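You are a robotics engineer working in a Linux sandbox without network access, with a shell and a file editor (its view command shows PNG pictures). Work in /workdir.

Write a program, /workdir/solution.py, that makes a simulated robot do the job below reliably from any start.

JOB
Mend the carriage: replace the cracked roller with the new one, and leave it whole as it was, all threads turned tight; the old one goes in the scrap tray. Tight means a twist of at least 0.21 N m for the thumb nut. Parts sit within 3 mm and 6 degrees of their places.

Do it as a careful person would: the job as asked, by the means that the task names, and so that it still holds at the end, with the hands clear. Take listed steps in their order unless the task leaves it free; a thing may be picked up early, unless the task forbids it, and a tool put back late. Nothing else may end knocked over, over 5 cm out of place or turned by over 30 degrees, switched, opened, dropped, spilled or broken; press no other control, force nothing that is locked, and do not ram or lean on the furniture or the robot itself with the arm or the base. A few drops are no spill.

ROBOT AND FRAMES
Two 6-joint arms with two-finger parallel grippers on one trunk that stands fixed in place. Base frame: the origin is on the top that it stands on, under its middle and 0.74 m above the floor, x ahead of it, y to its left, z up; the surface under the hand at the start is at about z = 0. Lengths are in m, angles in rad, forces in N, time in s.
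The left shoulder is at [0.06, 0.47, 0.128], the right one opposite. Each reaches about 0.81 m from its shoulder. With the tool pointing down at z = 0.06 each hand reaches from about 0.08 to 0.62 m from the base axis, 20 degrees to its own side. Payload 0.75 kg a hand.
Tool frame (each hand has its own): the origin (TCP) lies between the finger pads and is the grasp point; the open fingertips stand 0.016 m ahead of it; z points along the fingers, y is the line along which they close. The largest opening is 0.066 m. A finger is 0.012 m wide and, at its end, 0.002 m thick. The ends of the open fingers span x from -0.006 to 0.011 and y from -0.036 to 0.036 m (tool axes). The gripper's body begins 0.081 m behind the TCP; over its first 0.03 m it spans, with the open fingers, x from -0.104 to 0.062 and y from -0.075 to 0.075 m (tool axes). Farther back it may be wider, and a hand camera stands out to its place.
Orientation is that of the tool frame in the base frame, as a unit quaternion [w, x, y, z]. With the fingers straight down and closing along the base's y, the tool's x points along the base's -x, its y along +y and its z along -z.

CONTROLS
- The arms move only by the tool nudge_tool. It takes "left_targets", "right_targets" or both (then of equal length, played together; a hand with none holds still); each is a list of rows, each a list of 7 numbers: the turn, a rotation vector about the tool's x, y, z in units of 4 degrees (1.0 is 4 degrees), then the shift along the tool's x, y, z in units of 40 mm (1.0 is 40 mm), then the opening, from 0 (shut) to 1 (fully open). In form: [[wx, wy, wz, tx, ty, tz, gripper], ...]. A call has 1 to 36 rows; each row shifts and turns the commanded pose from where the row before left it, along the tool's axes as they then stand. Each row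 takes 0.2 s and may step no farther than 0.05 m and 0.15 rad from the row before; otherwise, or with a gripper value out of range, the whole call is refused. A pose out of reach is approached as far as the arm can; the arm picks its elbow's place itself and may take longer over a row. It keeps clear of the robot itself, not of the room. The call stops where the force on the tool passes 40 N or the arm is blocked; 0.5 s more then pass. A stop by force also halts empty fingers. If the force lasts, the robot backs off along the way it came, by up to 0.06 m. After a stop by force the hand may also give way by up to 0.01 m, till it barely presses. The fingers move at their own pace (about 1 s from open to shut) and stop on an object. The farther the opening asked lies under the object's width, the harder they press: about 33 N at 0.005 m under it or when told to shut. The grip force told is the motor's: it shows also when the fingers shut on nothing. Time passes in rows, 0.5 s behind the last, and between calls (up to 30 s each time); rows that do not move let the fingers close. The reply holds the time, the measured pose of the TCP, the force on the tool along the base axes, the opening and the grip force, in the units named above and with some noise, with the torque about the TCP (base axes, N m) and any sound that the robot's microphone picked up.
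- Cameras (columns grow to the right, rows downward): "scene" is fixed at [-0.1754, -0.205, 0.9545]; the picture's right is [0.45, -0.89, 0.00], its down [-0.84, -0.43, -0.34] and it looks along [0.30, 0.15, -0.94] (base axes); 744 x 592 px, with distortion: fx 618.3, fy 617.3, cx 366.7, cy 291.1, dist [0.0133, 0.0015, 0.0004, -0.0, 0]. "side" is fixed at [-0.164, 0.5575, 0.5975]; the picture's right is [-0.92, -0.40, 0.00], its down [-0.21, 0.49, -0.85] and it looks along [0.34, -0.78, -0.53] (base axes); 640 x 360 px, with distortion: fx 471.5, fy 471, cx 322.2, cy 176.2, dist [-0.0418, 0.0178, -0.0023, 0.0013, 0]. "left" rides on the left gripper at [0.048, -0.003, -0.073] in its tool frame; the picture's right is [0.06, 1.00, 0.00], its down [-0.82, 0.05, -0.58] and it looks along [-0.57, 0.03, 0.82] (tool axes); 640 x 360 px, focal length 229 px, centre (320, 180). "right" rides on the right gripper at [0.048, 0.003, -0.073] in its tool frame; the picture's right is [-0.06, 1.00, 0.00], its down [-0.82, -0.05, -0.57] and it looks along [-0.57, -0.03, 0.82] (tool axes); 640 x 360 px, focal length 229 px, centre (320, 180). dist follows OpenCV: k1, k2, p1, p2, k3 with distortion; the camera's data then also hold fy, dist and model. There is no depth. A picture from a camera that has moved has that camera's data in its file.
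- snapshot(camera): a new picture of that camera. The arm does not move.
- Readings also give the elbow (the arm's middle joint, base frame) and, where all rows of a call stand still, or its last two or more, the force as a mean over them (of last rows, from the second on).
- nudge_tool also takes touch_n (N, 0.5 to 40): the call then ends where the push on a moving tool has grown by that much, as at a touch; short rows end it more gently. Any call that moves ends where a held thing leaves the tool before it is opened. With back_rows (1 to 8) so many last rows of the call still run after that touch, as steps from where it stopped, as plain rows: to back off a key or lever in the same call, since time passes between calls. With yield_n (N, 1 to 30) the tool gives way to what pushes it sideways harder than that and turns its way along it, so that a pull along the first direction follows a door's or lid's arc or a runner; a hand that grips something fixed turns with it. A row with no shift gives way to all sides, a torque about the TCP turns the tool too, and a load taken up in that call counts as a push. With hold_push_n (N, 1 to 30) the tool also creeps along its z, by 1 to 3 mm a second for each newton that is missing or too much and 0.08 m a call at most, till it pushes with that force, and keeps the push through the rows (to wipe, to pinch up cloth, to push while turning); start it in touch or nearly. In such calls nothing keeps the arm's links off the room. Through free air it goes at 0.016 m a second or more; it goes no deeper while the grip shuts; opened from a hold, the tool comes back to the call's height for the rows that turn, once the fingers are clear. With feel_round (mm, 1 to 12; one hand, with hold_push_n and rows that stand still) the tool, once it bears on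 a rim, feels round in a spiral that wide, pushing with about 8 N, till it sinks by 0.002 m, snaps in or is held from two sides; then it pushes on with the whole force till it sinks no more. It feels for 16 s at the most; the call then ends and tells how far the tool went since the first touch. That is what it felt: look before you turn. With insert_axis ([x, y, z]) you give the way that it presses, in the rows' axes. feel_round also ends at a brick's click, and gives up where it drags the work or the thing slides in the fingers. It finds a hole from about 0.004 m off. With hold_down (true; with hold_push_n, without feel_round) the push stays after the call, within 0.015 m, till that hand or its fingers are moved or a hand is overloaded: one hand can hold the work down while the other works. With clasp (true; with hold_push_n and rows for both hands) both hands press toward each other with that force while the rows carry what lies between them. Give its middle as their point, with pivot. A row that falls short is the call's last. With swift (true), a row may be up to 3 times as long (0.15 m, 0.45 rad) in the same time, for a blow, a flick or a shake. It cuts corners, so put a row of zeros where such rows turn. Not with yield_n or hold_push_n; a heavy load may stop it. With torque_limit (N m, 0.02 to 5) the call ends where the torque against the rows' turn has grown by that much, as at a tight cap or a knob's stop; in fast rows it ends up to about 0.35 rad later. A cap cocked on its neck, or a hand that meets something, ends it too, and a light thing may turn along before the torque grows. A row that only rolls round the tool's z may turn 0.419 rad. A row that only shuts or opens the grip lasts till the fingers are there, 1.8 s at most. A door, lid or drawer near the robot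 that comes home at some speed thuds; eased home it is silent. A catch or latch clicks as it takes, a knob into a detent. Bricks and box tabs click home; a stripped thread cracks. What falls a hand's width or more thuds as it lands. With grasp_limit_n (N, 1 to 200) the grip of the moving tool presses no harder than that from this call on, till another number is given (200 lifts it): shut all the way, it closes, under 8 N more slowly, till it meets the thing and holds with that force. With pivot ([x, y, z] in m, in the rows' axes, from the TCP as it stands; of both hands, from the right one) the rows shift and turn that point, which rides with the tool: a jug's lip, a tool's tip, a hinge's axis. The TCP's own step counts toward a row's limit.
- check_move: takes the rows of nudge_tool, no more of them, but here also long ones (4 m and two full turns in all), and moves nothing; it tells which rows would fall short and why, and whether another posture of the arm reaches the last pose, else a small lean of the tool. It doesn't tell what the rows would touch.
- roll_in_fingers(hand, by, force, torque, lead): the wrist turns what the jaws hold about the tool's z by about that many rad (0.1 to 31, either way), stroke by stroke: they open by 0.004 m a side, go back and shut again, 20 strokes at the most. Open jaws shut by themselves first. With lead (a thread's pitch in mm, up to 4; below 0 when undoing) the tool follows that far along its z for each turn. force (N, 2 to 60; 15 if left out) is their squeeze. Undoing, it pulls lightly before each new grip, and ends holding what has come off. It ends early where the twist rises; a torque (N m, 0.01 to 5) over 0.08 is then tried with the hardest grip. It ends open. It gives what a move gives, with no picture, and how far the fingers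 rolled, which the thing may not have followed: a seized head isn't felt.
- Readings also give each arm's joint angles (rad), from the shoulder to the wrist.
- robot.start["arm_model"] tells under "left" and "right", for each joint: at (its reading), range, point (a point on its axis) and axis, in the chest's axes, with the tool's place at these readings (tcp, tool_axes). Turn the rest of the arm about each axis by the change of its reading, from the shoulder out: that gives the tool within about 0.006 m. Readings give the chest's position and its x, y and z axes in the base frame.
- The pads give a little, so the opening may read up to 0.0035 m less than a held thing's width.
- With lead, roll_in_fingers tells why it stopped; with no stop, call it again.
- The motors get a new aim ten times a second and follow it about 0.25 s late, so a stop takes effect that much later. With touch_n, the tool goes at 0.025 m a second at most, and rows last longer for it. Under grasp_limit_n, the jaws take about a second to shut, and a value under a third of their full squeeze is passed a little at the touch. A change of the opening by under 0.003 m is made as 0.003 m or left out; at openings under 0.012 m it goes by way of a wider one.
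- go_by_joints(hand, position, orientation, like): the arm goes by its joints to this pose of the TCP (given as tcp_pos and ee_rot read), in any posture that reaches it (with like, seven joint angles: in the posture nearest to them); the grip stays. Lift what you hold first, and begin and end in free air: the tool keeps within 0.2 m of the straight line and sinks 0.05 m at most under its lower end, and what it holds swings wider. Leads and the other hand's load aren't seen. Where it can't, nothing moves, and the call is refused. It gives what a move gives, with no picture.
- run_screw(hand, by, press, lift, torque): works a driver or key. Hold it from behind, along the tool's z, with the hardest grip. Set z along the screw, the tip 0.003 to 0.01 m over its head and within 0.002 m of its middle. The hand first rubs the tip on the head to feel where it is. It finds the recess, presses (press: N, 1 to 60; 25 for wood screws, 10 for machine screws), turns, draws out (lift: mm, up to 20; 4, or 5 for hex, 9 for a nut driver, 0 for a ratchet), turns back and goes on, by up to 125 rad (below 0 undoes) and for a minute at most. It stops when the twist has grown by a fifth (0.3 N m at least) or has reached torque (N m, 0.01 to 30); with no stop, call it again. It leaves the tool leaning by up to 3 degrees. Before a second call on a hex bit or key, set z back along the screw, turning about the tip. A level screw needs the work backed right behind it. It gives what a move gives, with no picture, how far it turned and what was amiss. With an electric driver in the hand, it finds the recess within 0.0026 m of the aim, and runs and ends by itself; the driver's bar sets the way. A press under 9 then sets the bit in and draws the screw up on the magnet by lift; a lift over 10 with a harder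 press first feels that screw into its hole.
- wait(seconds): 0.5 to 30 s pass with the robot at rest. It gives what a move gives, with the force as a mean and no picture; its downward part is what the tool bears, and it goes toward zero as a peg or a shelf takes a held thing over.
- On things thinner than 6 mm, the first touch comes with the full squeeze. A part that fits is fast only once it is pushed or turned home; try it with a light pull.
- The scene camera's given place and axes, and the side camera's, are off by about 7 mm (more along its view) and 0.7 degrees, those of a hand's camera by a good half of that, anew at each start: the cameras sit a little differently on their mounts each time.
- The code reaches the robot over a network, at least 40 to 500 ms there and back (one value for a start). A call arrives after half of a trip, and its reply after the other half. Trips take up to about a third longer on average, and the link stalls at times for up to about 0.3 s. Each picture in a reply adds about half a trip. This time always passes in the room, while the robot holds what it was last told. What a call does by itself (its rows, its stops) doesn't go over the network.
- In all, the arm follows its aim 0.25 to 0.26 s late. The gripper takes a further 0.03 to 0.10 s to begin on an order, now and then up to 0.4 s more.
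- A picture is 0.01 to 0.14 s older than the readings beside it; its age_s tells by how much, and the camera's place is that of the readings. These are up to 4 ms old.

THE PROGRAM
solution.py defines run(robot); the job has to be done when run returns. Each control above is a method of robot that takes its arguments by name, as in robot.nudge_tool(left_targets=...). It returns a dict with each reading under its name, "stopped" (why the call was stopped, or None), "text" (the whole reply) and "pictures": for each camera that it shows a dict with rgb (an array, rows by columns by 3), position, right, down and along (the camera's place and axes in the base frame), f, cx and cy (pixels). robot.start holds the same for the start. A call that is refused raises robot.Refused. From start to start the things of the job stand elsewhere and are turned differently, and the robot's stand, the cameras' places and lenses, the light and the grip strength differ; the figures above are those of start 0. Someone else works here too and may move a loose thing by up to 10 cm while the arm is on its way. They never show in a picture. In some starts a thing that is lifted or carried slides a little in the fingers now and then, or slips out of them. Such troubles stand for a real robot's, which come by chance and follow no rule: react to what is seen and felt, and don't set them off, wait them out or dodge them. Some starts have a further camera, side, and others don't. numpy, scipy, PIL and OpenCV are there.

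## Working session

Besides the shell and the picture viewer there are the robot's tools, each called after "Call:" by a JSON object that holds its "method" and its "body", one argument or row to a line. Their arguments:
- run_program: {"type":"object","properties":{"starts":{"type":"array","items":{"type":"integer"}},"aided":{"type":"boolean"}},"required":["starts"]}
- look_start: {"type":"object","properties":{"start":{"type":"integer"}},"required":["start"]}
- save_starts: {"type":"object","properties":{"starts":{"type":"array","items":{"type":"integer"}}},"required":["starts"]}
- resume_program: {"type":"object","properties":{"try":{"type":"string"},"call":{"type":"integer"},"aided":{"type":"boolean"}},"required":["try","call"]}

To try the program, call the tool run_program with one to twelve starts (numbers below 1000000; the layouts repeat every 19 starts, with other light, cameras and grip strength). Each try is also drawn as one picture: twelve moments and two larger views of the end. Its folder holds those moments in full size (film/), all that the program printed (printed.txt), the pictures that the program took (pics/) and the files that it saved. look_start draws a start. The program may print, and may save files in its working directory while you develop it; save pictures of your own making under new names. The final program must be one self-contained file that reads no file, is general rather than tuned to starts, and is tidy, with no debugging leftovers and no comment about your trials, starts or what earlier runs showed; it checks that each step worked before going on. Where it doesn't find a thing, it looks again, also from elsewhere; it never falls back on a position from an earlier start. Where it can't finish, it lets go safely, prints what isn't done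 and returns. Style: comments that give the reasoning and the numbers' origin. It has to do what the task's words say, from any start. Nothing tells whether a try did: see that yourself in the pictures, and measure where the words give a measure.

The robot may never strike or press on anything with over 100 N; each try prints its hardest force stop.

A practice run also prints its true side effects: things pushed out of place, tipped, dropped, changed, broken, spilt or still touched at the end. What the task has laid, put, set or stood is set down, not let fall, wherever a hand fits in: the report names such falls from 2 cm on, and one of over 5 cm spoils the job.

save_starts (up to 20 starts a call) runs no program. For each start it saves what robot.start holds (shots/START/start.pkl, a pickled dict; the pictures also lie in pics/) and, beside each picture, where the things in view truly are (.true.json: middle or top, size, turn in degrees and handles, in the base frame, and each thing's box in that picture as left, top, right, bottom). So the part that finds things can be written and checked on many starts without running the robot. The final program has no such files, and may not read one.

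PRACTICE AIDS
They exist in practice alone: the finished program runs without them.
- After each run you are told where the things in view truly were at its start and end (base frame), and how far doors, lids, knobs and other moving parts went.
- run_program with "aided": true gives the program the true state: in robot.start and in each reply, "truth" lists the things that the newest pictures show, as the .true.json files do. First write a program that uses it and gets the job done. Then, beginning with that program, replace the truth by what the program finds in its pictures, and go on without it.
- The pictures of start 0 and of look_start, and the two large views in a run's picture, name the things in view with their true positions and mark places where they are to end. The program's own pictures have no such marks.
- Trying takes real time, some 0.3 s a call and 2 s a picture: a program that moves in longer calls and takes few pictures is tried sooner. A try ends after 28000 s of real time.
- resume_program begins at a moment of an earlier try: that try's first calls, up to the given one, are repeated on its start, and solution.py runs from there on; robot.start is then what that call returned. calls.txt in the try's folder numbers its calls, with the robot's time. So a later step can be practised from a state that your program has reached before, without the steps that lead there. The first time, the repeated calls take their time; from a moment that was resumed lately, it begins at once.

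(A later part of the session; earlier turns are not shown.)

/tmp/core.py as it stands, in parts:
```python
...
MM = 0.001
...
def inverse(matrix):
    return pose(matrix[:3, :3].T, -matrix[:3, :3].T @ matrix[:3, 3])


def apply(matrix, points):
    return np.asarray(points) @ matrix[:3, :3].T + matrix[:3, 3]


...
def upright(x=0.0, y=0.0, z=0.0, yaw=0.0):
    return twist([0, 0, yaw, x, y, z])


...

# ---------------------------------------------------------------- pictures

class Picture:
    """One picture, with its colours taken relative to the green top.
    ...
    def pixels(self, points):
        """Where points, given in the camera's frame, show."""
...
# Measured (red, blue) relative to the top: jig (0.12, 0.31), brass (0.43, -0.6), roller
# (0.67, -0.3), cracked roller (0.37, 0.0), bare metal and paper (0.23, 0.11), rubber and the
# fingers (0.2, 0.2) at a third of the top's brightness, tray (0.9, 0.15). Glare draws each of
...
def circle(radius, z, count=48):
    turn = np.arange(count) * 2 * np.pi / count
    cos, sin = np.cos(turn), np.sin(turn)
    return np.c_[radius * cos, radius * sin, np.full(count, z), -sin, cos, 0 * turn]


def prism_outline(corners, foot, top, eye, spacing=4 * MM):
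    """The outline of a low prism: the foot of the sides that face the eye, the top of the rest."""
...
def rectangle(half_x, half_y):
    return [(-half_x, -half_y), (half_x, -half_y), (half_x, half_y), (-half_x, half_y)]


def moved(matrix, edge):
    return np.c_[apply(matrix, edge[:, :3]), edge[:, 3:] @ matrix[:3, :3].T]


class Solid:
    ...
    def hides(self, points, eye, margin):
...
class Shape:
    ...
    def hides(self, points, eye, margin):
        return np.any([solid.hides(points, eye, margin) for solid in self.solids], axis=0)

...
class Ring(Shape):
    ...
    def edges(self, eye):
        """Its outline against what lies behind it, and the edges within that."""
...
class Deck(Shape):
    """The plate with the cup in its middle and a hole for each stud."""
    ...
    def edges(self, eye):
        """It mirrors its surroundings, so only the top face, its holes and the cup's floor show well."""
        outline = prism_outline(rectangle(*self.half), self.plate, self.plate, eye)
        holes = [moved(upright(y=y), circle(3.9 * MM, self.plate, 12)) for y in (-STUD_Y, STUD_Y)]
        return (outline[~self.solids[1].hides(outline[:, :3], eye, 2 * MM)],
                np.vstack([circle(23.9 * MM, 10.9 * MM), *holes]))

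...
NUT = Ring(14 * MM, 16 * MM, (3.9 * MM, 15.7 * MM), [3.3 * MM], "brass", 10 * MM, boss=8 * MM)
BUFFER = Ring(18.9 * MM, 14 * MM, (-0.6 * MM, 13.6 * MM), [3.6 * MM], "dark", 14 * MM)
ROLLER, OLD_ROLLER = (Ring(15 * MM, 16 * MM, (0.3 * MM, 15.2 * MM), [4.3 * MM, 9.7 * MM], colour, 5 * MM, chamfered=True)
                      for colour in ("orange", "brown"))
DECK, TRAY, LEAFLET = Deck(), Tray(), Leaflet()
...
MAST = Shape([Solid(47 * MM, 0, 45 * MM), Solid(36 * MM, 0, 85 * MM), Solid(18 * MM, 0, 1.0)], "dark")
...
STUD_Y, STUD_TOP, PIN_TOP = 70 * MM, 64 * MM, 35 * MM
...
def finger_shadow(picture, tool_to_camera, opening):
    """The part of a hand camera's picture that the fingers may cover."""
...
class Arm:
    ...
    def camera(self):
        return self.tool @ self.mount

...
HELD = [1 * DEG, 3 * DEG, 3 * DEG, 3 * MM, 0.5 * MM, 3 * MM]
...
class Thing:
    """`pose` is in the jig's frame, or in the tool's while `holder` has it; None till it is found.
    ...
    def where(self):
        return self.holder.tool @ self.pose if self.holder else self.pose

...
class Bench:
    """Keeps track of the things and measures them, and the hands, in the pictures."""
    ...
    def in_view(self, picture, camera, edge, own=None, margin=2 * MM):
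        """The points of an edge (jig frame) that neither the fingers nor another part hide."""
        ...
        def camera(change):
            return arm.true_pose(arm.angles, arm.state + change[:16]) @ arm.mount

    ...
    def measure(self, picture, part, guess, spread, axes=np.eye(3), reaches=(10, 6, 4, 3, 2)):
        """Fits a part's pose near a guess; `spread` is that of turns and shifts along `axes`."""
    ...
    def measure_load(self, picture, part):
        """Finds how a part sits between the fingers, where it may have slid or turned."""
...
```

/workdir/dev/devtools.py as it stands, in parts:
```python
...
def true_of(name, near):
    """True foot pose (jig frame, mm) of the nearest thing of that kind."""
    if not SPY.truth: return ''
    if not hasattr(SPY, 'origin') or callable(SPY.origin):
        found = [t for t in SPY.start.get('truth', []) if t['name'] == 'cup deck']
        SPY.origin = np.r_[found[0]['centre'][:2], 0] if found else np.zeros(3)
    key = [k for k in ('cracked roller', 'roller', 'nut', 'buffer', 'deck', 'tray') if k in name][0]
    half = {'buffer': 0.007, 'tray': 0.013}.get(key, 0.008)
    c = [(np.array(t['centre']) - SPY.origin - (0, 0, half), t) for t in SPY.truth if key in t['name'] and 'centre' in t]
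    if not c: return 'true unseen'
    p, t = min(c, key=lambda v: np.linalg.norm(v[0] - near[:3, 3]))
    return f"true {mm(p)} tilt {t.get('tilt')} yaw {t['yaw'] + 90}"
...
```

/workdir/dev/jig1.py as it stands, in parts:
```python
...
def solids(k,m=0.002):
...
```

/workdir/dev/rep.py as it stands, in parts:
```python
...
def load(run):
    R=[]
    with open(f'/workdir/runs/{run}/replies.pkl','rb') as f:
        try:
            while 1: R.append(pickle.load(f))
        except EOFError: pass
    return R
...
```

```bash
cd /workdir; ls runs | tail -12; ls runs/010_start4 | head -8; for s in 0 4 5 7 15 16; do echo == $s; grep -a "held deck" runs/010_start$s/log.txt | cut -c1-230 | head -12; done
```

```text
009_start0
009_start15
009_start16
009_start4
009_start5
009_start7
010_start0
010_start15
010_start16
010_start4
010_start5
010_start7
calls.txt
cases.pkl
film
film.png
log.txt
pics
printed.txt
replies.pkl
== 0
[192 422s]       held deck [-1.   0.5 68.1] tilt [ 0.4 -0.3] yaw -0.1 hand [ 0.3 -0.  24. ] [ 0.4 -0.1]  shares [0.93] true [-1.  0. 69.] tilt 0 yaw 0.0
[195 433s]       held deck [ 55.8 233.   30.6] tilt [0.6 0.1] yaw -178.8 hand [ 0.7 -0.  23.9] [-0.5  0.1]  shares [0.68 0.68 0.68 0.66] true [ 56. 233.  31.] tilt 0 yaw 180.0
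[256 553s]       held deck [ 54.9 231.2  17.5] tilt [-0.1  0.3] yaw 0.3 hand [-0.1 -0.  24.7] [-0.6  0.1]  shares [0.77 0.77 0.66 0.83] true [ 55. 231.  17.] tilt 0 yaw 180.0
[259 565s]       held deck [-2.1 -0.1 72.1] tilt [0.2 0.3] yaw 179.6 hand [-0.2 -0.  24.8] [ 0. -0.]  shares [0.93] true [-2.  0. 73.] tilt 0 yaw 0.0
[263 569s]       held deck [-0.6 -0.6 67.1] tilt [ 0.  -0.2] yaw -179.5 hand [-0.3 -0.  24.8] [-0. -0.]  shares [0.94] true [ 0. -1. 68.] tilt 0 yaw 0.0
[267 575s]       held deck [-0.4  0.1 58.4] tilt [-0.1 -0.3] yaw 179.8 hand [-0.3 -0.  24.8] [-0. -0.]  shares [0.96] true [ 0.  0. 59.] tilt 0 yaw 0.0
[269 578s]       held deck [-0.1 -0.7 35.7] tilt [-0.1 -0.1] yaw 179.8 hand [-0.2 -0.  24.8] [-0. -0.]  shares [0.93] true [ 0. -1. 36.] tilt 0 yaw 0.0
== 4
[186 395s]       held deck [-0.5  2.3 66.9] tilt [ 0.2 -0.1] yaw 0.0 hand [-0.7 -0.  23.2] [ 0.2 -0.3]  shares [0.96] true [ 0.  3. 67.] tilt 0 yaw 0.0
[188 402s]       held deck [  8.2 255.   34.4] tilt [-0.  -2.7] yaw 90.7 hand [ 0.4 -0.1 22.6] [-3.2 -0.2]  shares [0.68 0.68 0.67 0.68] true [  9. 256.  34.] tilt 1 yaw 91.0
[247 511s]       held deck [ 11.2 262.1  16.1] tilt [-0.6  3.7] yaw -90.1 hand [-0.5  0.1 23.4] [-3.5  0.8]  shares [0.65 0.65 0.66 0.66] true [ 11. 260.  16.] tilt 1 yaw 90.0
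[249 519s]       held deck [ 7.2 18.3 61.4] tilt [-0.  -3.8] yaw -1.2 hand [ 0.3  0.2 23.4] [-3.5  0.5]  shares [0.67 0.67 0.7  0.68] true [ 9. 18. 62.] tilt 5 yaw 179.0
[254 527s]       held deck [ 1.7 -2.4 74.4] tilt [-0.1  0.1] yaw 0.5 hand [ 0.3  0.2 23.4] [-3.5  0.5]  shares [0.52 0.45 0.45 0.61] true [ 1. -2. 72.] tilt 10 yaw 176.0
[263 538s]       held deck [ 0.3  0.6 64.4] tilt [-3.1 -0.6] yaw -4.5 hand [ 0.1  0.3 24.6] [-6.2  1.1] SLID shares [0.88] true [ 0.  0. 65.] tilt 3 yaw 175.0
[267 543s]       held deck [ 0.7 -1.2 59. ] tilt [ 0.2 -0.1] yaw 0.0 hand [ 0.1  0.3 24.7] [-6.2  1.1]  shares [0.89] true [ 1. -1. 60.] tilt 0 yaw 180.0
[269 547s]       held deck [ 0.6 -0.5 35.4] tilt [0.3 0. ] yaw -0.3 hand [ 0.1  0.3 24.7] [-6.1  1.1]  shares [0.85] true [ 1. -1. 36.] tilt 0 yaw 180.0
== 5
[210 407s]       held deck [-1.2  2.2 64.9] tilt [ 0.2 -1.1] yaw 0.1 hand [ 0.1  0.1 25.3] [-0.   0.2]  shares [0.97] true [-1.  2. 65.] tilt 1 yaw 0.0
[212 414s]       held deck [-117.8  183.4   33.5] tilt [-0.1  0.7] yaw 0.6 hand [ 0.1  0.1 25.3] [0.1 0.2]  shares [0.94] true [-119.  182.   34.] tilt 1 yaw 1.0
[276 526s]       held deck [-158.7  127.7   13.5] tilt [-3.4 -1. ] yaw 0.8 hand [ 0.9  0.1 24.9] [-3.  -0.7]  shares [0.71 0.7  0.7  0.68] true [-157.  128.   14.] tilt 0 yaw 1.0
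[278 534s]       held deck [-1.8  2.3 71.6] tilt [3.9 0.2] yaw -0.3 hand [-0.3  0.1 25.7] [ 0.3 -0.2]  shares [0.94] true [-1.  2. 73.] tilt 4 yaw 0.0
[283 539s]       held deck [-0.9 -0.4 67.1] tilt [-0.1 -0.1] yaw 0.3 hand [-0.3  0.  25.7] [ 0.4 -0.1]  shares [0.97] true [-1. -1. 68.] tilt 0 yaw 0.0
[293 551s]       held deck [-1.6 -0.3 62.1] tilt [-0.3  0.3] yaw 0.3 hand [-0.3  0.  25.7] [ 0.3 -0.2]  shares [0.97] true [-1. -1. 63.] tilt 0 yaw 0.0
[295 553s]       held deck [-1.3  2.3 66.6] tilt [ 0.3 -0.5] yaw 0.1 hand [-0.4  0.  25.7] [ 0.4 -0.2]  shares [0.97] true [-1.  2. 68.] tilt 1 yaw 0.0
[299 557s]       held deck [-1.5 -0.2 68. ] tilt [ 0.4 -0.2] yaw 0.2 hand [-0.3  0.  25.7] [ 0.4 -0.2]  shares [0.96] true [-1.  0. 69.] tilt 1 yaw 0.0
[309 569s]       held deck [ 0.1 -0.3 59.1] tilt [0.1 0.1] yaw 0.0 hand [-0.3  0.  25.7] [ 0.3 -0.2]  shares [0.94] true [ 0. -1. 60.] tilt 0 yaw 0.0
[311 572s]       held deck [ 0.2 -0.9 35.6] tilt [0.1 0.4] yaw 0.0 hand [-0.3  0.  25.7] [ 0.3 -0.2]  shares [0.93] true [ 1. -1. 37.] tilt 0 yaw 0.0
== 7
[205 437s]       held deck [ 0.8 -0.9 70.6] tilt [0.1 0.3] yaw 0.0 hand [ 0.1  0.1 25.7] [0.3 0.2]  shares [0.92] true [ 1. -1. 71.] tilt 0 yaw 0.0
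[207 444s]       held deck [-111.3  179.3   32.3] tilt [-3.6  0.3] yaw 0.5 hand [ 1.   0.1 25.2] [-3.1  0.2]  shares [0.66 0.66 0.65 0.66] true [-111.  178.   33.] tilt 1 yaw 1.0
[270 574s]       held deck [-109.9  177.9   17. ] tilt [-3.2  0.4] yaw 0.3 hand [ 1.1 -0.  25. ] [-3.  -0.3]  shares [0.63 0.63 0.63 0.63] true [-108.  177.   17.] tilt 0 yaw 0.0
[272 582s]       held deck [ 1.4  1.1 68. ] tilt [ 0.5 -0.7] yaw 0.4 hand [ 1.1 -0.1 25.1] [-3.2 -0.3]  shares [0.64 0.65 0.64 0.66] true [ 3.  1. 68.] tilt 4 yaw 0.0
[276 587s]       held deck [ 1.2  0.9 67.8] tilt [ 1.2 -0.6] yaw 0.5 hand [ 1.1 -0.1 25. ] [-3.1 -0.4]  shares [0.7  0.69 0.69 0.68] true [ 3.  1. 68.] tilt 5 yaw 0.0
[285 600s]       held deck [ 0.1 -0.5 57.9] tilt [3.9 0.4] yaw 0.8 hand [ 0.3 -0.1 25.5] [ 0.4 -0.3]  shares [0.66 0.97 0.97 0.97] true [ 1.  0. 59.] tilt 4 yaw 1.0
[287 604s]       held deck [ 0.2  0.  36.6] tilt [3.2 0.3] yaw 0.7 hand [ 0.2 -0.1 25.4] [-0.  -0.3]  shares [0.95] true [ 1.  0. 37.] tilt 3 yaw 1.0
== 15
[190 358s]       held deck [-0.4  1.3 62.7] tilt [ 0.5 -0.7] yaw -0.5 hand [-0.4  0.  25.5] [0.3 0.1]  shares [0.91] true [ 0.  1. 63.] tilt 1 yaw 0.0
[192 365s]       held deck [-101.2  214.9   36.5] tilt [-3.7  1. ] yaw 0.2 hand [ 0.6  0.  25. ] [-3.3  0.1]  shares [0.68 0.68 0.68 0.67] true [-100.  214.   37.] tilt 1 yaw 0.0
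[194 368s]       held deck [-96.9 278.2  33.9] tilt [-0.1  0.4] yaw 0.1 hand [ 0.6  0.  25. ] [-3.2  0.1]  shares [0.68 0.68 0.68 0.67] true [-95. 277.  34.] tilt 3 yaw 0.0
[251 458s]       held deck [-94.4 278.   15.6] tilt [-1.3 -0.1] yaw 0.5 hand [-1.9 -0.  24.2] [-1.6 -0.2]  shares [0.67 0.66 0.7  0.68] true [-94. 276.  16.] tilt 0 yaw 0.0
[253 466s]       held deck [ 5.1  4.9 66.3] tilt [ 0.6 -0.8] yaw -0.4 hand [-1.9  0.  24.2] [-1.6 -0.1]  shares [0.69 0.69 0.68 0.67] true [ 6.  5. 67.] tilt 2 yaw -1.0
[258 471s]       held deck [ 0.2  0.4 66.8] tilt [ 1.7 -0.1] yaw -1.0 hand [-2.4  0.  24.5] [ 0.  -0.3]  shares [0.66 0.66 0.93 0.93] true [ 1.  0. 67.] tilt 1 yaw -1.0
[262 475s]       held deck [ 0.5  0.6 60.7] tilt [-0.2 -0.3] yaw 0.2 hand [-2.5  0.  24.5] [-0.1 -0.3]  shares [0.96] true [ 1.  1. 61.] tilt 1 yaw 0.0
[264 478s]       held deck [ 0.4  0.4 36.1] tilt [-0.2 -0.2] yaw 0.2 hand [-2.4  0.  24.5] [-0.  -0.3]  shares [0.9] true [ 0.  0. 37.] tilt 1 yaw 0.0
== 16
[193 377s]       held deck [-0.7  3.  69.4] tilt [ 0.3 -0. ] yaw -0.6 hand [ 1.3 -0.2 23. ] [ 0.3 -0.9] SLID shares [0.88] true [ 0.  3. 70.] tilt 0 yaw -1.0
[195 384s]       held deck [ 61.8 234.9  33. ] tilt [-1.9  0.6] yaw 1.0 hand [ 1.9 -0.3 22.7] [-1.5 -0.7]  shares [0.68 0.62 0.62 0.63] true [ 62. 234.  33.] tilt 1 yaw 0.0
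[254 480s]       held deck [ 62.6 233.   14.3] tilt [0.3 0.1] yaw -1.4 hand [ 2.5  0.2 25.3] [0.2 0.5] SLID shares [0.99] true [ 62. 232.  14.] tilt 0 yaw -1.0
[256 488s]       held deck [ 4.1  2.5 68.5] tilt [-0.2 -0.8] yaw 0.5 hand [ 2.4  0.2 25.3] [0.3 0.5]  shares [0.89] true [ 4.  2. 69.] tilt 1 yaw 1.0
[263 494s]       held deck [ 1.1 -0.  64.4] tilt [-0.5 -0.5] yaw -0.6 hand [ 2.4  0.2 25.3] [0.3 0.5]  shares [0.9] true [ 1. -1. 65.] tilt 1 yaw -1.0
[270 502s]       held deck [ 2.7 -2.3 63.6] tilt [-1.1  0.2] yaw -0.2 hand [ 2.4  0.1 25.3] [0.2 0.5]  shares [0.92] true [ 3. -3. 64.] tilt 1 yaw 0.0
[272 503s]       held deck [-1.   1.  63.9] tilt [ 0.3 -0.6] yaw -0.4 hand [ 2.4  0.2 25.3] [0.3 0.5]  shares [0.9] true [-1.  0. 65.] tilt 1 yaw 0.0
[276 507s]       held deck [ 1.6  0.6 66. ] tilt [-0.2 -0.4] yaw 0.1 hand [ 2.4  0.1 25.3] [0.3 0.6]  shares [0.89] true [ 2.  0. 67.] tilt 1 yaw 0.0
[282 514s]       held deck [ 2.2 -1.4 63.4] tilt [0.5 0.2] yaw 0.2 hand [ 2.6  0.2 25.2] [1.  0.7]  shares [0.88] true [ 3. -2. 64.] tilt 0 yaw 0.0
[284 515s]       held deck [ 2.5  0.3 64.1] tilt [-0.  -0.3] yaw 0.1 hand [ 2.7  0.2 25.2] [1.  0.7]  shares [0.88] true [ 3.  0. 65.] tilt 0 yaw 0.0
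[290 521s]       held deck [ 2.   0.7 65.8] tilt [ 0.2 -0.2] yaw 0.0 hand [ 2.6  0.2 25.2] [1.2 0.7]  shares [0.93] true [ 2.  0. 66.] tilt 0 yaw 0.0
[297 529s]       held deck [ 0.   1.2 55.7] tilt [0.4 0.1] yaw 0.1 hand [ 2.6  0.2 25.2] [1.2 0.7]  shares [0.95] true [ 0.  1. 56.] tilt 0 yaw 0.0
```

```bash
cd /workdir; cat > dev/cases.py <<'EOF'
"""Offline re-runs of the fits on the cases of a run."""
import sys, os, pickle, subprocess
subprocess.run('cat /workdir/src/[1-5]*.py > /tmp/core.py', shell=True)
sys.path.insert(0, '/tmp')
from core import *
np.set_printoptions(suppress=True, precision=1, linewidth=200)
def loads(path):
    out = []
    with open(path, 'rb') as f:
        try:
            while 1: out.append(pickle.load(f))
        except (EOFError, pickle.UnpicklingError): pass
    return out
def cases(run):
    cache = f'/workdir/runs/{run}/cases_full.pkl'
    if os.path.exists(cache): return pickle.load(open(cache, 'rb'))
    R = loads(f'/workdir/runs/{run}/replies.pkl'); C = loads(f'/workdir/runs/{run}/cases.pkl')
    deck = [t for t in R[0][2].get('truth', []) if t['name'] == 'cup deck']
    for c in C:
        c['data'] = list(R[c['n']][2]['pictures'].values())[0]; c['origin'] = np.r_[deck[0]['centre'][:2], 0] if deck else None; c['run'] = run
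    pickle.dump(C, open(cache, 'wb'))
    return C
def shape_of(n):
    return (OLD_ROLLER if 'cracked' in n else ROLLER if 'roller' in n else NUT if 'nut' in n else BUFFER if 'buffer' in n else DECK if 'deck' in n
            else TRAY if 'tray' in n else LEAFLET if 'leaflet' in n else MAST)
class Holder: pass
def setup(c):
    b = Bench(None); b.chassis = c['chassis']
    named = {p.name: p for p in b.parts if p.name != 'roller'}
    part = named.get(c['name']) or (b.tray if 'tray' in c['name'] else Thing(c['name'], shape_of(c['name'])))
    others = [Thing(n, shape_of(n), T) for n, T in c['others']]
    b.parts = [o for o in others if o.shape not in (TRAY, LEAFLET, MAST)] + [part] * (part is not b.tray)
    for o in others:
        for own in (b.tray, b.leaflet, b.mast):
            if own.name == o.name: own.pose, own.lost = o.pose, False
    for o in b.parts:
        if o.name == 'deck': b.deck = o
    p = Picture(c['data']); p.camera = c['camera']; p.hidden = finger_shadow(p, inverse(c['camera']) @ c['tool'], c['opening'])
    if c['held']:
        part.holder = Holder(); part.holder.tool = c['tool']; part.pose = inverse(c['tool']) @ c['guess']
    else: part.pose = c['guess']
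    part.lost = part.pose is None
    return b, part, p
def truth(c, near):
    key = [k for k in ('cracked roller', 'roller', 'nut', 'buffer', 'deck', 'tray') if k in c['name']][0]
    half = {'buffer': 0.007, 'tray': 0.013}.get(key, 0.008)
    t = [(np.array(t['centre']) - c['origin'] - (0, 0, half), t) for t in c['truth'] or [] if key in t['name'] and 'centre' in t]
    return min(t, key=lambda v: np.linalg.norm(v[0] - near[:3, 3])) if t else (np.full(3, np.nan), {})
def canvas(p, k=2, g=0.7):
    return np.ascontiguousarray(cv2.resize(255 * (p.rgb[..., ::-1] / 255) ** g, None, fx=k, fy=k, interpolation=cv2.INTER_CUBIC).clip(0, 255).astype(np.uint8))
def dots(im, px, colour, k=2):
    for u in px: cv2.circle(im, tuple(np.round((u + .5) * k - .5).astype(int)), 1, colour, -1)
def model_px(b, p, part, place):
    e = moved(place, np.vstack(part.shape.edges(apply(inverse(place), p.camera[:3, 3]))))
    e = e[b.in_view(p, p.camera, e, part, 0.5 * MM)]
    return p.pixels(apply(inverse(p.camera), e[:, :3]))
EOF
cat > /tmp/a.py <<'EOF'
import sys; sys.path.insert(0,'/workdir/dev')
from cases import *
ims=[]
for run,n in (('010_start7',205),('010_start7',207)):
    c=[c for c in cases(run) if c['n']==n][0]
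    b,part,p=setup(c); im=canvas(p)
    dots(im,model_px(b,p,part,part.where()),(0,255,0))
    b.measure_load(p,part); dots(im,model_px(b,p,part,part.where()),(0,0,255))
    ims.append(im)
cv2.imwrite('/workdir/view/a.png',np.vstack(ims))
EOF
python3 /tmp/a.py
```

```text
(no output)
```

View /workdir/view/a.png

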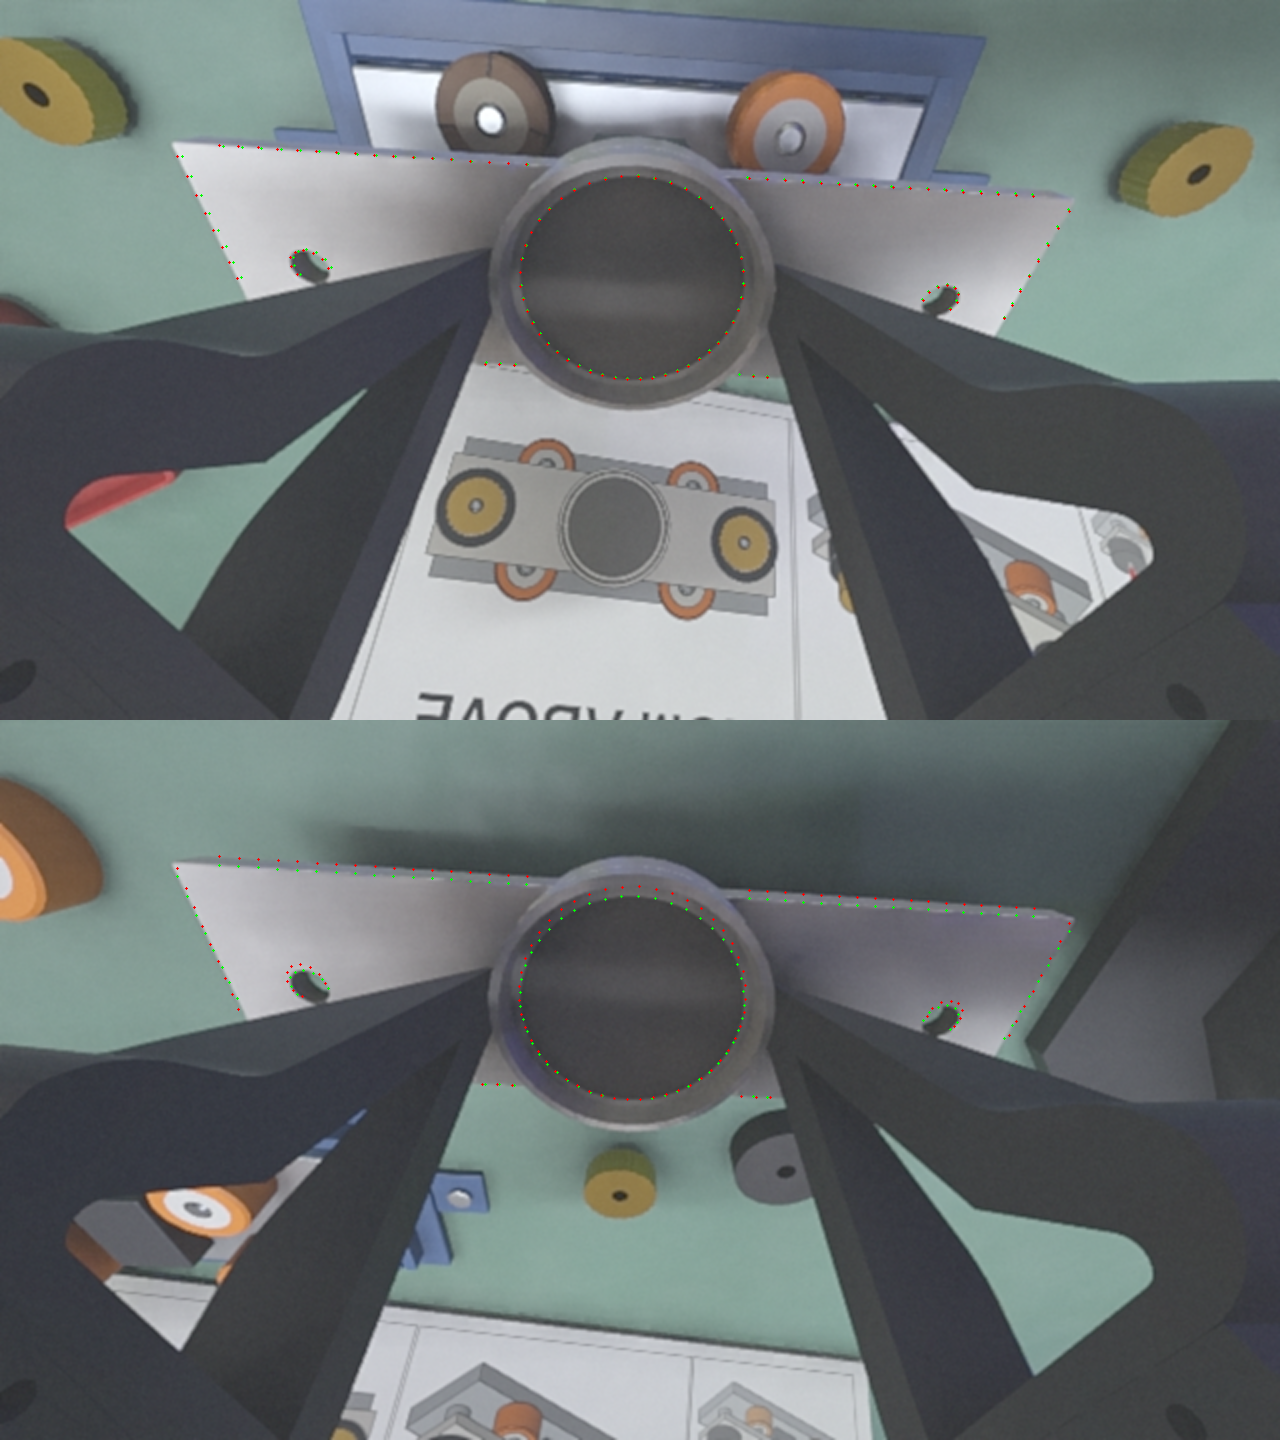

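```bash
cd /workdir; cat > /tmp/a.py <<'EOF'
import sys; sys.path.insert(0,'/workdir/dev')
from cases import *
import core
def variant(kind):
    def edges(self, eye):
        top = prism_outline(rectangle(*self.half), self.plate, self.plate, eye)
        out = prism_outline(rectangle(*self.half), 0, self.plate, eye)
        mid = prism_outline(rectangle(*self.half), self.plate/2, self.plate, eye)
        facing = out[:,2]==0
        outline = {'top':top,'foot':out,'mid':mid,'drop':top[~facing],'both':np.vstack([top,out[facing]]),'thin':np.vstack([top[~facing],top[facing][::3]]),'thinboth':np.vstack([top[~facing],top[facing][::4],out[facing][::4]])}[kind]
        holes = [moved(upright(y=y), circle(3.9 * MM, self.plate, 16)) for y in (-STUD_Y, STUD_Y)]
        return (outline[~self.solids[1].hides(outline[:, :3], eye, 2 * MM)], np.vstack([circle(23.9 * MM, 10.9 * MM), *holes]))
    Deck.edges = edges
for s in (0,4,5,7,15,16):
    ref=None
    for c in cases(f'010_start{s}'):
        if c['name']!='deck': continue
        if not c['held']: ref=None; continue
        row=[]
        for kind in ('top','foot','drop','thin','thinboth'):
            variant(kind); b,part,p=setup(c)
            if ref is None: ref=part.pose
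            g=c['tool']@ref
            f=b.measure(p,part,g,HELD,c['tool'][:3,:3],(4,3,3,2))
            h=inverse(c['tool'])@f.pose; t,_=truth(c,f.pose)
            row.append(f"{np.degrees(h[0,2]):5.1f} {np.degrees(h[0,1]):4.1f} {h[0,3]*1e3:4.1f} {h[2,3]*1e3:4.1f} {f.share:.2f}")
        print(s,c['n'],' | '.join(row))
EOF
python3 /tmp/a.py
```

```text
0 192  -0.4 -0.1  0.3 24.0 0.94 |  -0.4 -0.1  0.2 24.1 0.94 |  -0.4 -0.1  0.3 24.0 0.97 |  -0.4 -0.0  0.3 24.0 0.96 |  -0.4 -0.1  0.2 24.1 0.95
0 195   0.4  0.6  0.6 23.9 0.67 |  -0.3 -0.1  0.2 24.0 0.98 |  -0.4 -0.1  0.3 24.0 0.98 |  -0.5 -0.1  0.3 24.0 0.97 |  -0.4 -0.1  0.2 24.0 0.98
0 256   0.1 -0.5 -0.3 24.8 0.86 |   0.1 -0.4 -0.4 24.8 1.00 |   0.1 -0.4 -0.3 24.8 1.00 |   0.1 -0.4 -0.3 24.8 1.00 |   0.1 -0.4 -0.4 24.8 0.99
0 259  -0.0 -0.4 -0.3 24.8 0.93 |  -4.2 -0.5 -1.7 25.7 0.56 |  -0.0 -0.4 -0.3 24.8 0.97 |  -0.0 -0.4 -0.3 24.8 0.95 |   0.0 -0.4 -0.3 24.8 0.95
0 263   0.0 -0.4 -0.3 24.8 0.94 |   0.0 -0.5 -0.4 24.8 0.95 |  -0.0 -0.4 -0.3 24.8 0.97 |   0.0 -0.4 -0.3 24.8 0.97 |   0.1 -0.4 -0.3 24.8 0.95
0 267   0.0 -0.4 -0.3 24.8 0.96 |   0.1 -0.4 -0.3 24.8 0.92 |   0.0 -0.4 -0.3 24.8 1.00 |   0.0 -0.4 -0.3 24.8 0.98 |   0.1 -0.4 -0.3 24.8 0.97
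0 269   0.0 -0.4 -0.2 24.8 0.92 |   0.1 -0.4 -0.4 24.8 0.94 |   0.0 -0.4 -0.3 24.8 0.97 |   0.0 -0.4 -0.3 24.8 0.93 |   0.1 -0.4 -0.3 24.8 0.94
4 186  -0.2  0.3 -0.7 23.2 0.94 |  -5.2  0.3 -2.2 23.8 0.60 |  -0.2  0.3 -0.7 23.2 0.97 |  -0.2  0.3 -0.7 23.2 0.97 |  -0.2  0.3 -0.7 23.2 0.97
4 188   3.2  0.3  0.4 22.6 0.66 |  -0.2  0.2 -0.8 23.2 0.98 |  -0.2  0.2 -0.7 23.2 0.98 |   3.1  0.3  0.4 22.7 0.58 |  -0.2  0.2 -0.7 23.2 0.98
4 247   3.5 -0.2 -0.5 23.4 0.64 |   0.1 -0.2 -1.7 24.1 1.00 |   0.1 -0.2 -1.6 24.0 1.00 |   3.0  0.3 -0.8 23.6 0.58 |   0.2 -0.2 -1.6 24.0 1.00
4 249   3.4 -1.8  0.3 23.3 0.68 |   0.1 -1.8 -0.9 23.9 0.97 |   0.1 -1.8 -0.8 23.9 0.98 |   0.2 -1.8 -0.8 23.9 0.97 |   0.2 -1.8 -0.8 23.9 0.96
4 254   0.1 -0.3 -0.2 24.5 0.00 |  -0.1 -4.8  0.7 25.5 0.30 |   0.1 -0.3 -0.2 24.5 0.00 |   0.1 -0.3 -0.2 24.5 0.00 |   1.3  0.3  0.8 23.9 0.33
4 263   6.2 -6.0  0.1 24.6 0.88 |   6.1 -6.1  0.0 24.7 0.87 |   6.0 -6.1  0.0 24.7 1.00 |   6.0 -6.1  0.0 24.7 0.98 |   6.0 -6.1  0.0 24.7 0.96
4 267   6.2 -6.0  0.1 24.7 0.89 |   6.0 -6.2  0.0 24.7 0.85 |   6.0 -6.1  0.0 24.7 0.99 |   6.1 -6.1  0.1 24.7 0.96 |   6.0 -6.1  0.1 24.7 0.93
4 269   6.1 -6.0  0.1 24.7 0.87 |   5.1 -5.1  0.3 24.4 0.63 |   6.0 -6.1  0.0 24.7 0.93 |   6.0 -6.0  0.0 24.7 0.90 |   5.3 -5.5  0.2 24.5 0.64
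5 210   0.0  0.3  0.1 25.3 0.96 |  -4.9  0.4 -1.7 26.3 0.60 |  -0.0  0.3  0.1 25.3 0.98 |  -0.0  0.3  0.1 25.3 0.97 |   0.0  0.3  0.0 25.3 0.97
5 212  -0.1  0.3  0.1 25.3 0.93 |  -0.0  0.3 -0.0 25.3 0.98 |  -0.0  0.3  0.1 25.3 0.97 |  -0.1  0.3  0.1 25.3 0.95 |   0.0  0.3  0.0 25.3 0.95
5 276   3.0 -14.0  0.9 25.0 0.70 |  -0.4 -14.1 -0.4 25.7 1.00 |  -0.4 -14.0 -0.3 25.7 1.00 |   1.5 -13.2  0.3 25.3 0.75 |  -0.3 -14.0 -0.3 25.7 0.99
5 278  -0.3 -14.1 -0.3 25.7 0.93 |  -0.3 -14.1 -0.4 25.8 0.98 |  -0.4 -14.1 -0.3 25.7 1.00 |  -0.3 -14.1 -0.3 25.7 0.95 |  -0.3 -14.1 -0.4 25.7 0.97
5 283  -0.4 -14.1 -0.3 25.7 0.98 |  -0.4 -14.1 -0.4 25.7 1.00 |  -0.4 -14.0 -0.3 25.7 1.00 |  -0.4 -14.0 -0.3 25.7 1.00 |  -0.4 -14.1 -0.4 25.7 0.99
5 293  -0.3 -14.0 -0.3 25.7 0.97 |  -0.4 -14.1 -0.4 25.7 0.97 |  -0.3 -14.1 -0.3 25.7 1.00 |  -0.3 -14.0 -0.3 25.7 0.99 |  -0.3 -14.1 -0.4 25.7 0.99
5 295  -0.4 -14.1 -0.4 25.7 0.97 |  -0.4 -14.1 -0.4 25.8 1.00 |  -0.4 -14.1 -0.3 25.7 1.00 |  -0.4 -14.1 -0.3 25.7 0.99 |  -0.4 -14.1 -0.4 25.7 1.00
5 299  -0.4 -14.1 -0.3 25.7 0.96 |  -0.4 -14.1 -0.4 25.8 0.99 |  -0.4 -14.1 -0.3 25.7 1.00 |  -0.4 -14.1 -0.3 25.7 0.98 |  -0.4 -14.1 -0.3 25.7 0.99
5 309  -0.3 -14.1 -0.3 25.7 0.93 |  -0.4 -14.1 -0.5 25.8 0.99 |  -0.4 -14.1 -0.3 25.7 0.99 |  -0.3 -14.1 -0.3 25.7 0.95 |  -0.3 -14.1 -0.4 25.7 0.99
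5 311  -0.3 -14.1 -0.3 25.7 0.93 |  -0.4 -14.1 -0.4 25.8 0.93 |  -0.4 -14.1 -0.3 25.7 0.92 |  -0.3 -14.1 -0.3 25.7 0.92 |  -0.3 -14.1 -0.4 25.7 0.94
7 205  -0.3  0.1  0.1 25.7 0.92 |  -0.2  0.1  0.0 25.7 0.96 |  -0.3  0.1  0.1 25.7 0.97 |  -0.3  0.1  0.1 25.7 0.96 |  -0.3  0.1  0.1 25.7 0.95
7 207   3.1  0.1  1.0 25.1 0.65 |  -0.2  0.1  0.0 25.7 0.97 |  -0.3  0.1  0.1 25.7 0.96 |   3.1  0.1  1.0 25.1 0.58 |  -0.3  0.0  0.0 25.7 0.93
7 270   3.0  0.4  1.1 25.0 0.63 |  -0.5  0.4  0.2 25.5 0.99 |  -0.5  0.4  0.2 25.5 1.00 |   3.0  0.4  1.1 25.0 0.56 |  -0.5  0.4  0.2 25.5 0.97
7 272   2.9  0.4  1.1 24.9 0.63 |  -0.4  0.4  0.2 25.5 0.95 |  -0.5  0.4  0.2 25.5 0.96 |  -0.4  0.4  0.3 25.5 0.97 |  -0.4  0.4  0.2 25.5 0.94
7 276   2.8  0.4  1.1 24.9 0.66 |  -0.4  0.4  0.2 25.5 0.94 |  -0.5  0.4  0.2 25.5 0.96 |  -0.4  0.4  0.3 25.4 0.96 |  -0.4  0.4  0.2 25.5 0.94
7 285  -0.3  0.4  0.3 25.5 0.98 |  -0.5  0.4  0.2 25.5 0.99 |  -0.5  0.4  0.2 25.5 0.99 |  -0.4  0.4  0.3 25.5 0.99 |  -0.4  0.4  0.2 25.5 0.96
7 287   0.0  0.5  0.2 25.4 0.95 |  -0.1  0.4  0.1 25.5 0.92 |  -0.2  0.2  0.2 25.4 0.81 |  -0.1  0.4  0.2 25.4 0.95 |  -0.0  0.4  0.2 25.4 0.94
15 190  -0.3 -0.2 -0.4 25.5 0.91 |  -0.2 -0.1 -0.4 25.5 0.94 |  -0.2 -0.1 -0.4 25.5 0.99 |  -0.2 -0.2 -0.4 25.5 0.95 |  -0.2 -0.2 -0.4 25.5 0.95
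15 192   3.3 -0.1  0.6 25.0 0.66 |  -0.1 -0.1 -0.4 25.5 0.98 |  -0.1 -0.1 -0.4 25.5 0.97 |   1.0  0.4  0.0 25.3 0.67 |  -0.1 -0.1 -0.4 25.5 0.96
15 194   3.1 -0.1  0.6 25.0 0.67 |  -0.2 -0.1 -0.4 25.5 0.98 |  -0.3 -0.1 -0.3 25.5 0.98 |   3.1 -0.0  0.6 25.0 0.59 |  -0.3 -0.2 -0.3 25.5 0.94
15 251   1.6 -0.1 -1.9 24.2 0.67 |   0.1 -0.8 -2.5 24.4 1.00 |   0.1 -0.8 -2.4 24.4 1.00 |   0.1 -0.8 -2.4 24.4 0.95 |   0.1 -0.8 -2.5 24.4 0.96
15 253   1.5 -0.1 -1.9 24.2 0.70 |   0.0 -0.8 -2.5 24.5 0.96 |   0.0 -0.8 -2.4 24.5 0.99 |   0.1 -0.8 -2.5 24.5 0.92 |   0.0 -0.9 -2.5 24.5 0.95
15 258   1.2 -0.2 -2.0 24.3 0.68 |   0.1 -0.9 -2.5 24.5 0.96 |   0.1 -0.8 -2.4 24.5 0.99 |   0.1 -0.9 -2.4 24.5 0.95 |   0.1 -0.9 -2.5 24.5 0.97
15 262   0.1 -0.9 -2.5 24.5 0.97 |   0.1 -0.9 -2.5 24.5 0.97 |   0.1 -0.9 -2.4 24.5 1.00 |   0.1 -0.9 -2.4 24.5 0.97 |   0.1 -0.9 -2.5 24.5 0.97
15 264   0.0 -0.9 -2.4 24.5 0.91 |   0.1 -0.9 -2.5 24.5 0.97 |   0.0 -0.9 -2.4 24.5 0.98 |   0.0 -0.9 -2.4 24.5 0.92 |   0.0 -0.9 -2.4 24.5 0.95
16 193  -0.3  0.2  1.3 23.0 0.88 |  -0.6  0.2 -1.0 23.0 0.59 |  -0.4  0.2  1.3 23.0 0.90 |  -0.3  0.2  1.3 23.0 0.89 |  -0.4  0.2  1.3 23.0 0.87
16 195  -0.2  0.3  1.3 22.9 0.96 |  -0.4  0.3  1.2 23.0 0.98 |  -0.4  0.3  1.3 23.0 0.97 |  -0.3  0.3  1.3 22.9 0.96 |  -0.3  0.3  1.3 23.0 0.95
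16 254  -0.2  0.3  2.4 25.3 1.00 |  -0.3  0.3  2.3 25.3 1.00 |  -0.4  0.3  2.4 25.3 1.00 |  -0.3  0.3  2.4 25.3 1.00 |  -0.3  0.3  2.3 25.3 0.99
16 256  -0.3  0.2  2.4 25.3 0.89 |  -5.3  0.3  0.8 26.1 0.57 |  -0.3  0.3  2.4 25.3 0.94 |  -0.2  0.3  2.4 25.3 0.93 |  -0.3  0.2  2.3 25.3 0.90
16 263  -0.3  0.2  2.4 25.3 0.89 |  -0.1  0.2  0.1 25.3 0.63 |  -0.3  0.3  2.3 25.3 0.93 |  -0.3  0.3  2.4 25.3 0.89 |  -0.3  0.2  2.3 25.3 0.91
16 270  -0.2  0.2  2.4 25.3 0.91 |  -0.3  0.2  0.1 25.3 0.57 |  -0.2  0.3  2.4 25.3 0.93 |  -0.2  0.3  2.4 25.3 0.93 |  -0.2  0.3  2.4 25.3 0.91
16 272  -0.3  0.2  2.4 25.3 0.91 |  -0.3  0.1  0.1 25.3 0.55 |  -0.4  0.3  2.4 25.3 0.97 |  -0.4  0.2  2.4 25.3 0.94 |  -0.4  0.2  2.4 25.3 0.94
16 276  -0.3  0.2  2.4 25.3 0.89 |   0.0  0.2  0.1 25.3 0.59 |  -0.3  0.3  2.4 25.3 0.92 |  -0.3  0.3  2.4 25.3 0.90 |  -0.3  0.2  2.3 25.3 0.90
16 282  -1.0  0.3  2.6 25.2 0.87 |  -0.5  0.3  0.3 25.2 0.55 |  -1.0  0.2  2.6 25.2 0.88 |  -1.0  0.2  2.6 25.2 0.89 |  -1.0  0.2  2.6 25.2 0.85
16 284  -1.0  0.3  2.6 25.2 0.88 |  -1.0  0.3  0.3 25.3 0.59 |  -1.0  0.3  2.6 25.3 0.91 |  -1.1  0.3  2.6 25.3 0.90 |  -1.1  0.2  2.6 25.3 0.91
16 290  -1.2  0.2  2.6 25.3 0.93 |  -0.8  0.3  0.3 25.2 0.56 |  -1.3  0.2  2.6 25.3 0.92 |  -1.2  0.2  2.6 25.3 0.93 |  -1.2  0.1  2.5 25.3 0.94
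16 297  -1.2  0.2  2.6 25.2 0.94 |  -0.9  0.3  0.3 25.2 0.61 |  -1.3  0.2  2.6 25.2 0.97 |  -1.3  0.2  2.6 25.2 0.94 |  -1.2  0.2  2.6 25.2 0.95
16 299  -0.9  0.3  2.6 25.3 0.84 |  -5.6  0.3  0.7 26.5 0.59 |  -1.0  0.2  2.5 25.3 0.88 |  -1.0  0.2  2.5 25.3 0.83 |  -1.0  0.2  2.5 25.3 0.84
```

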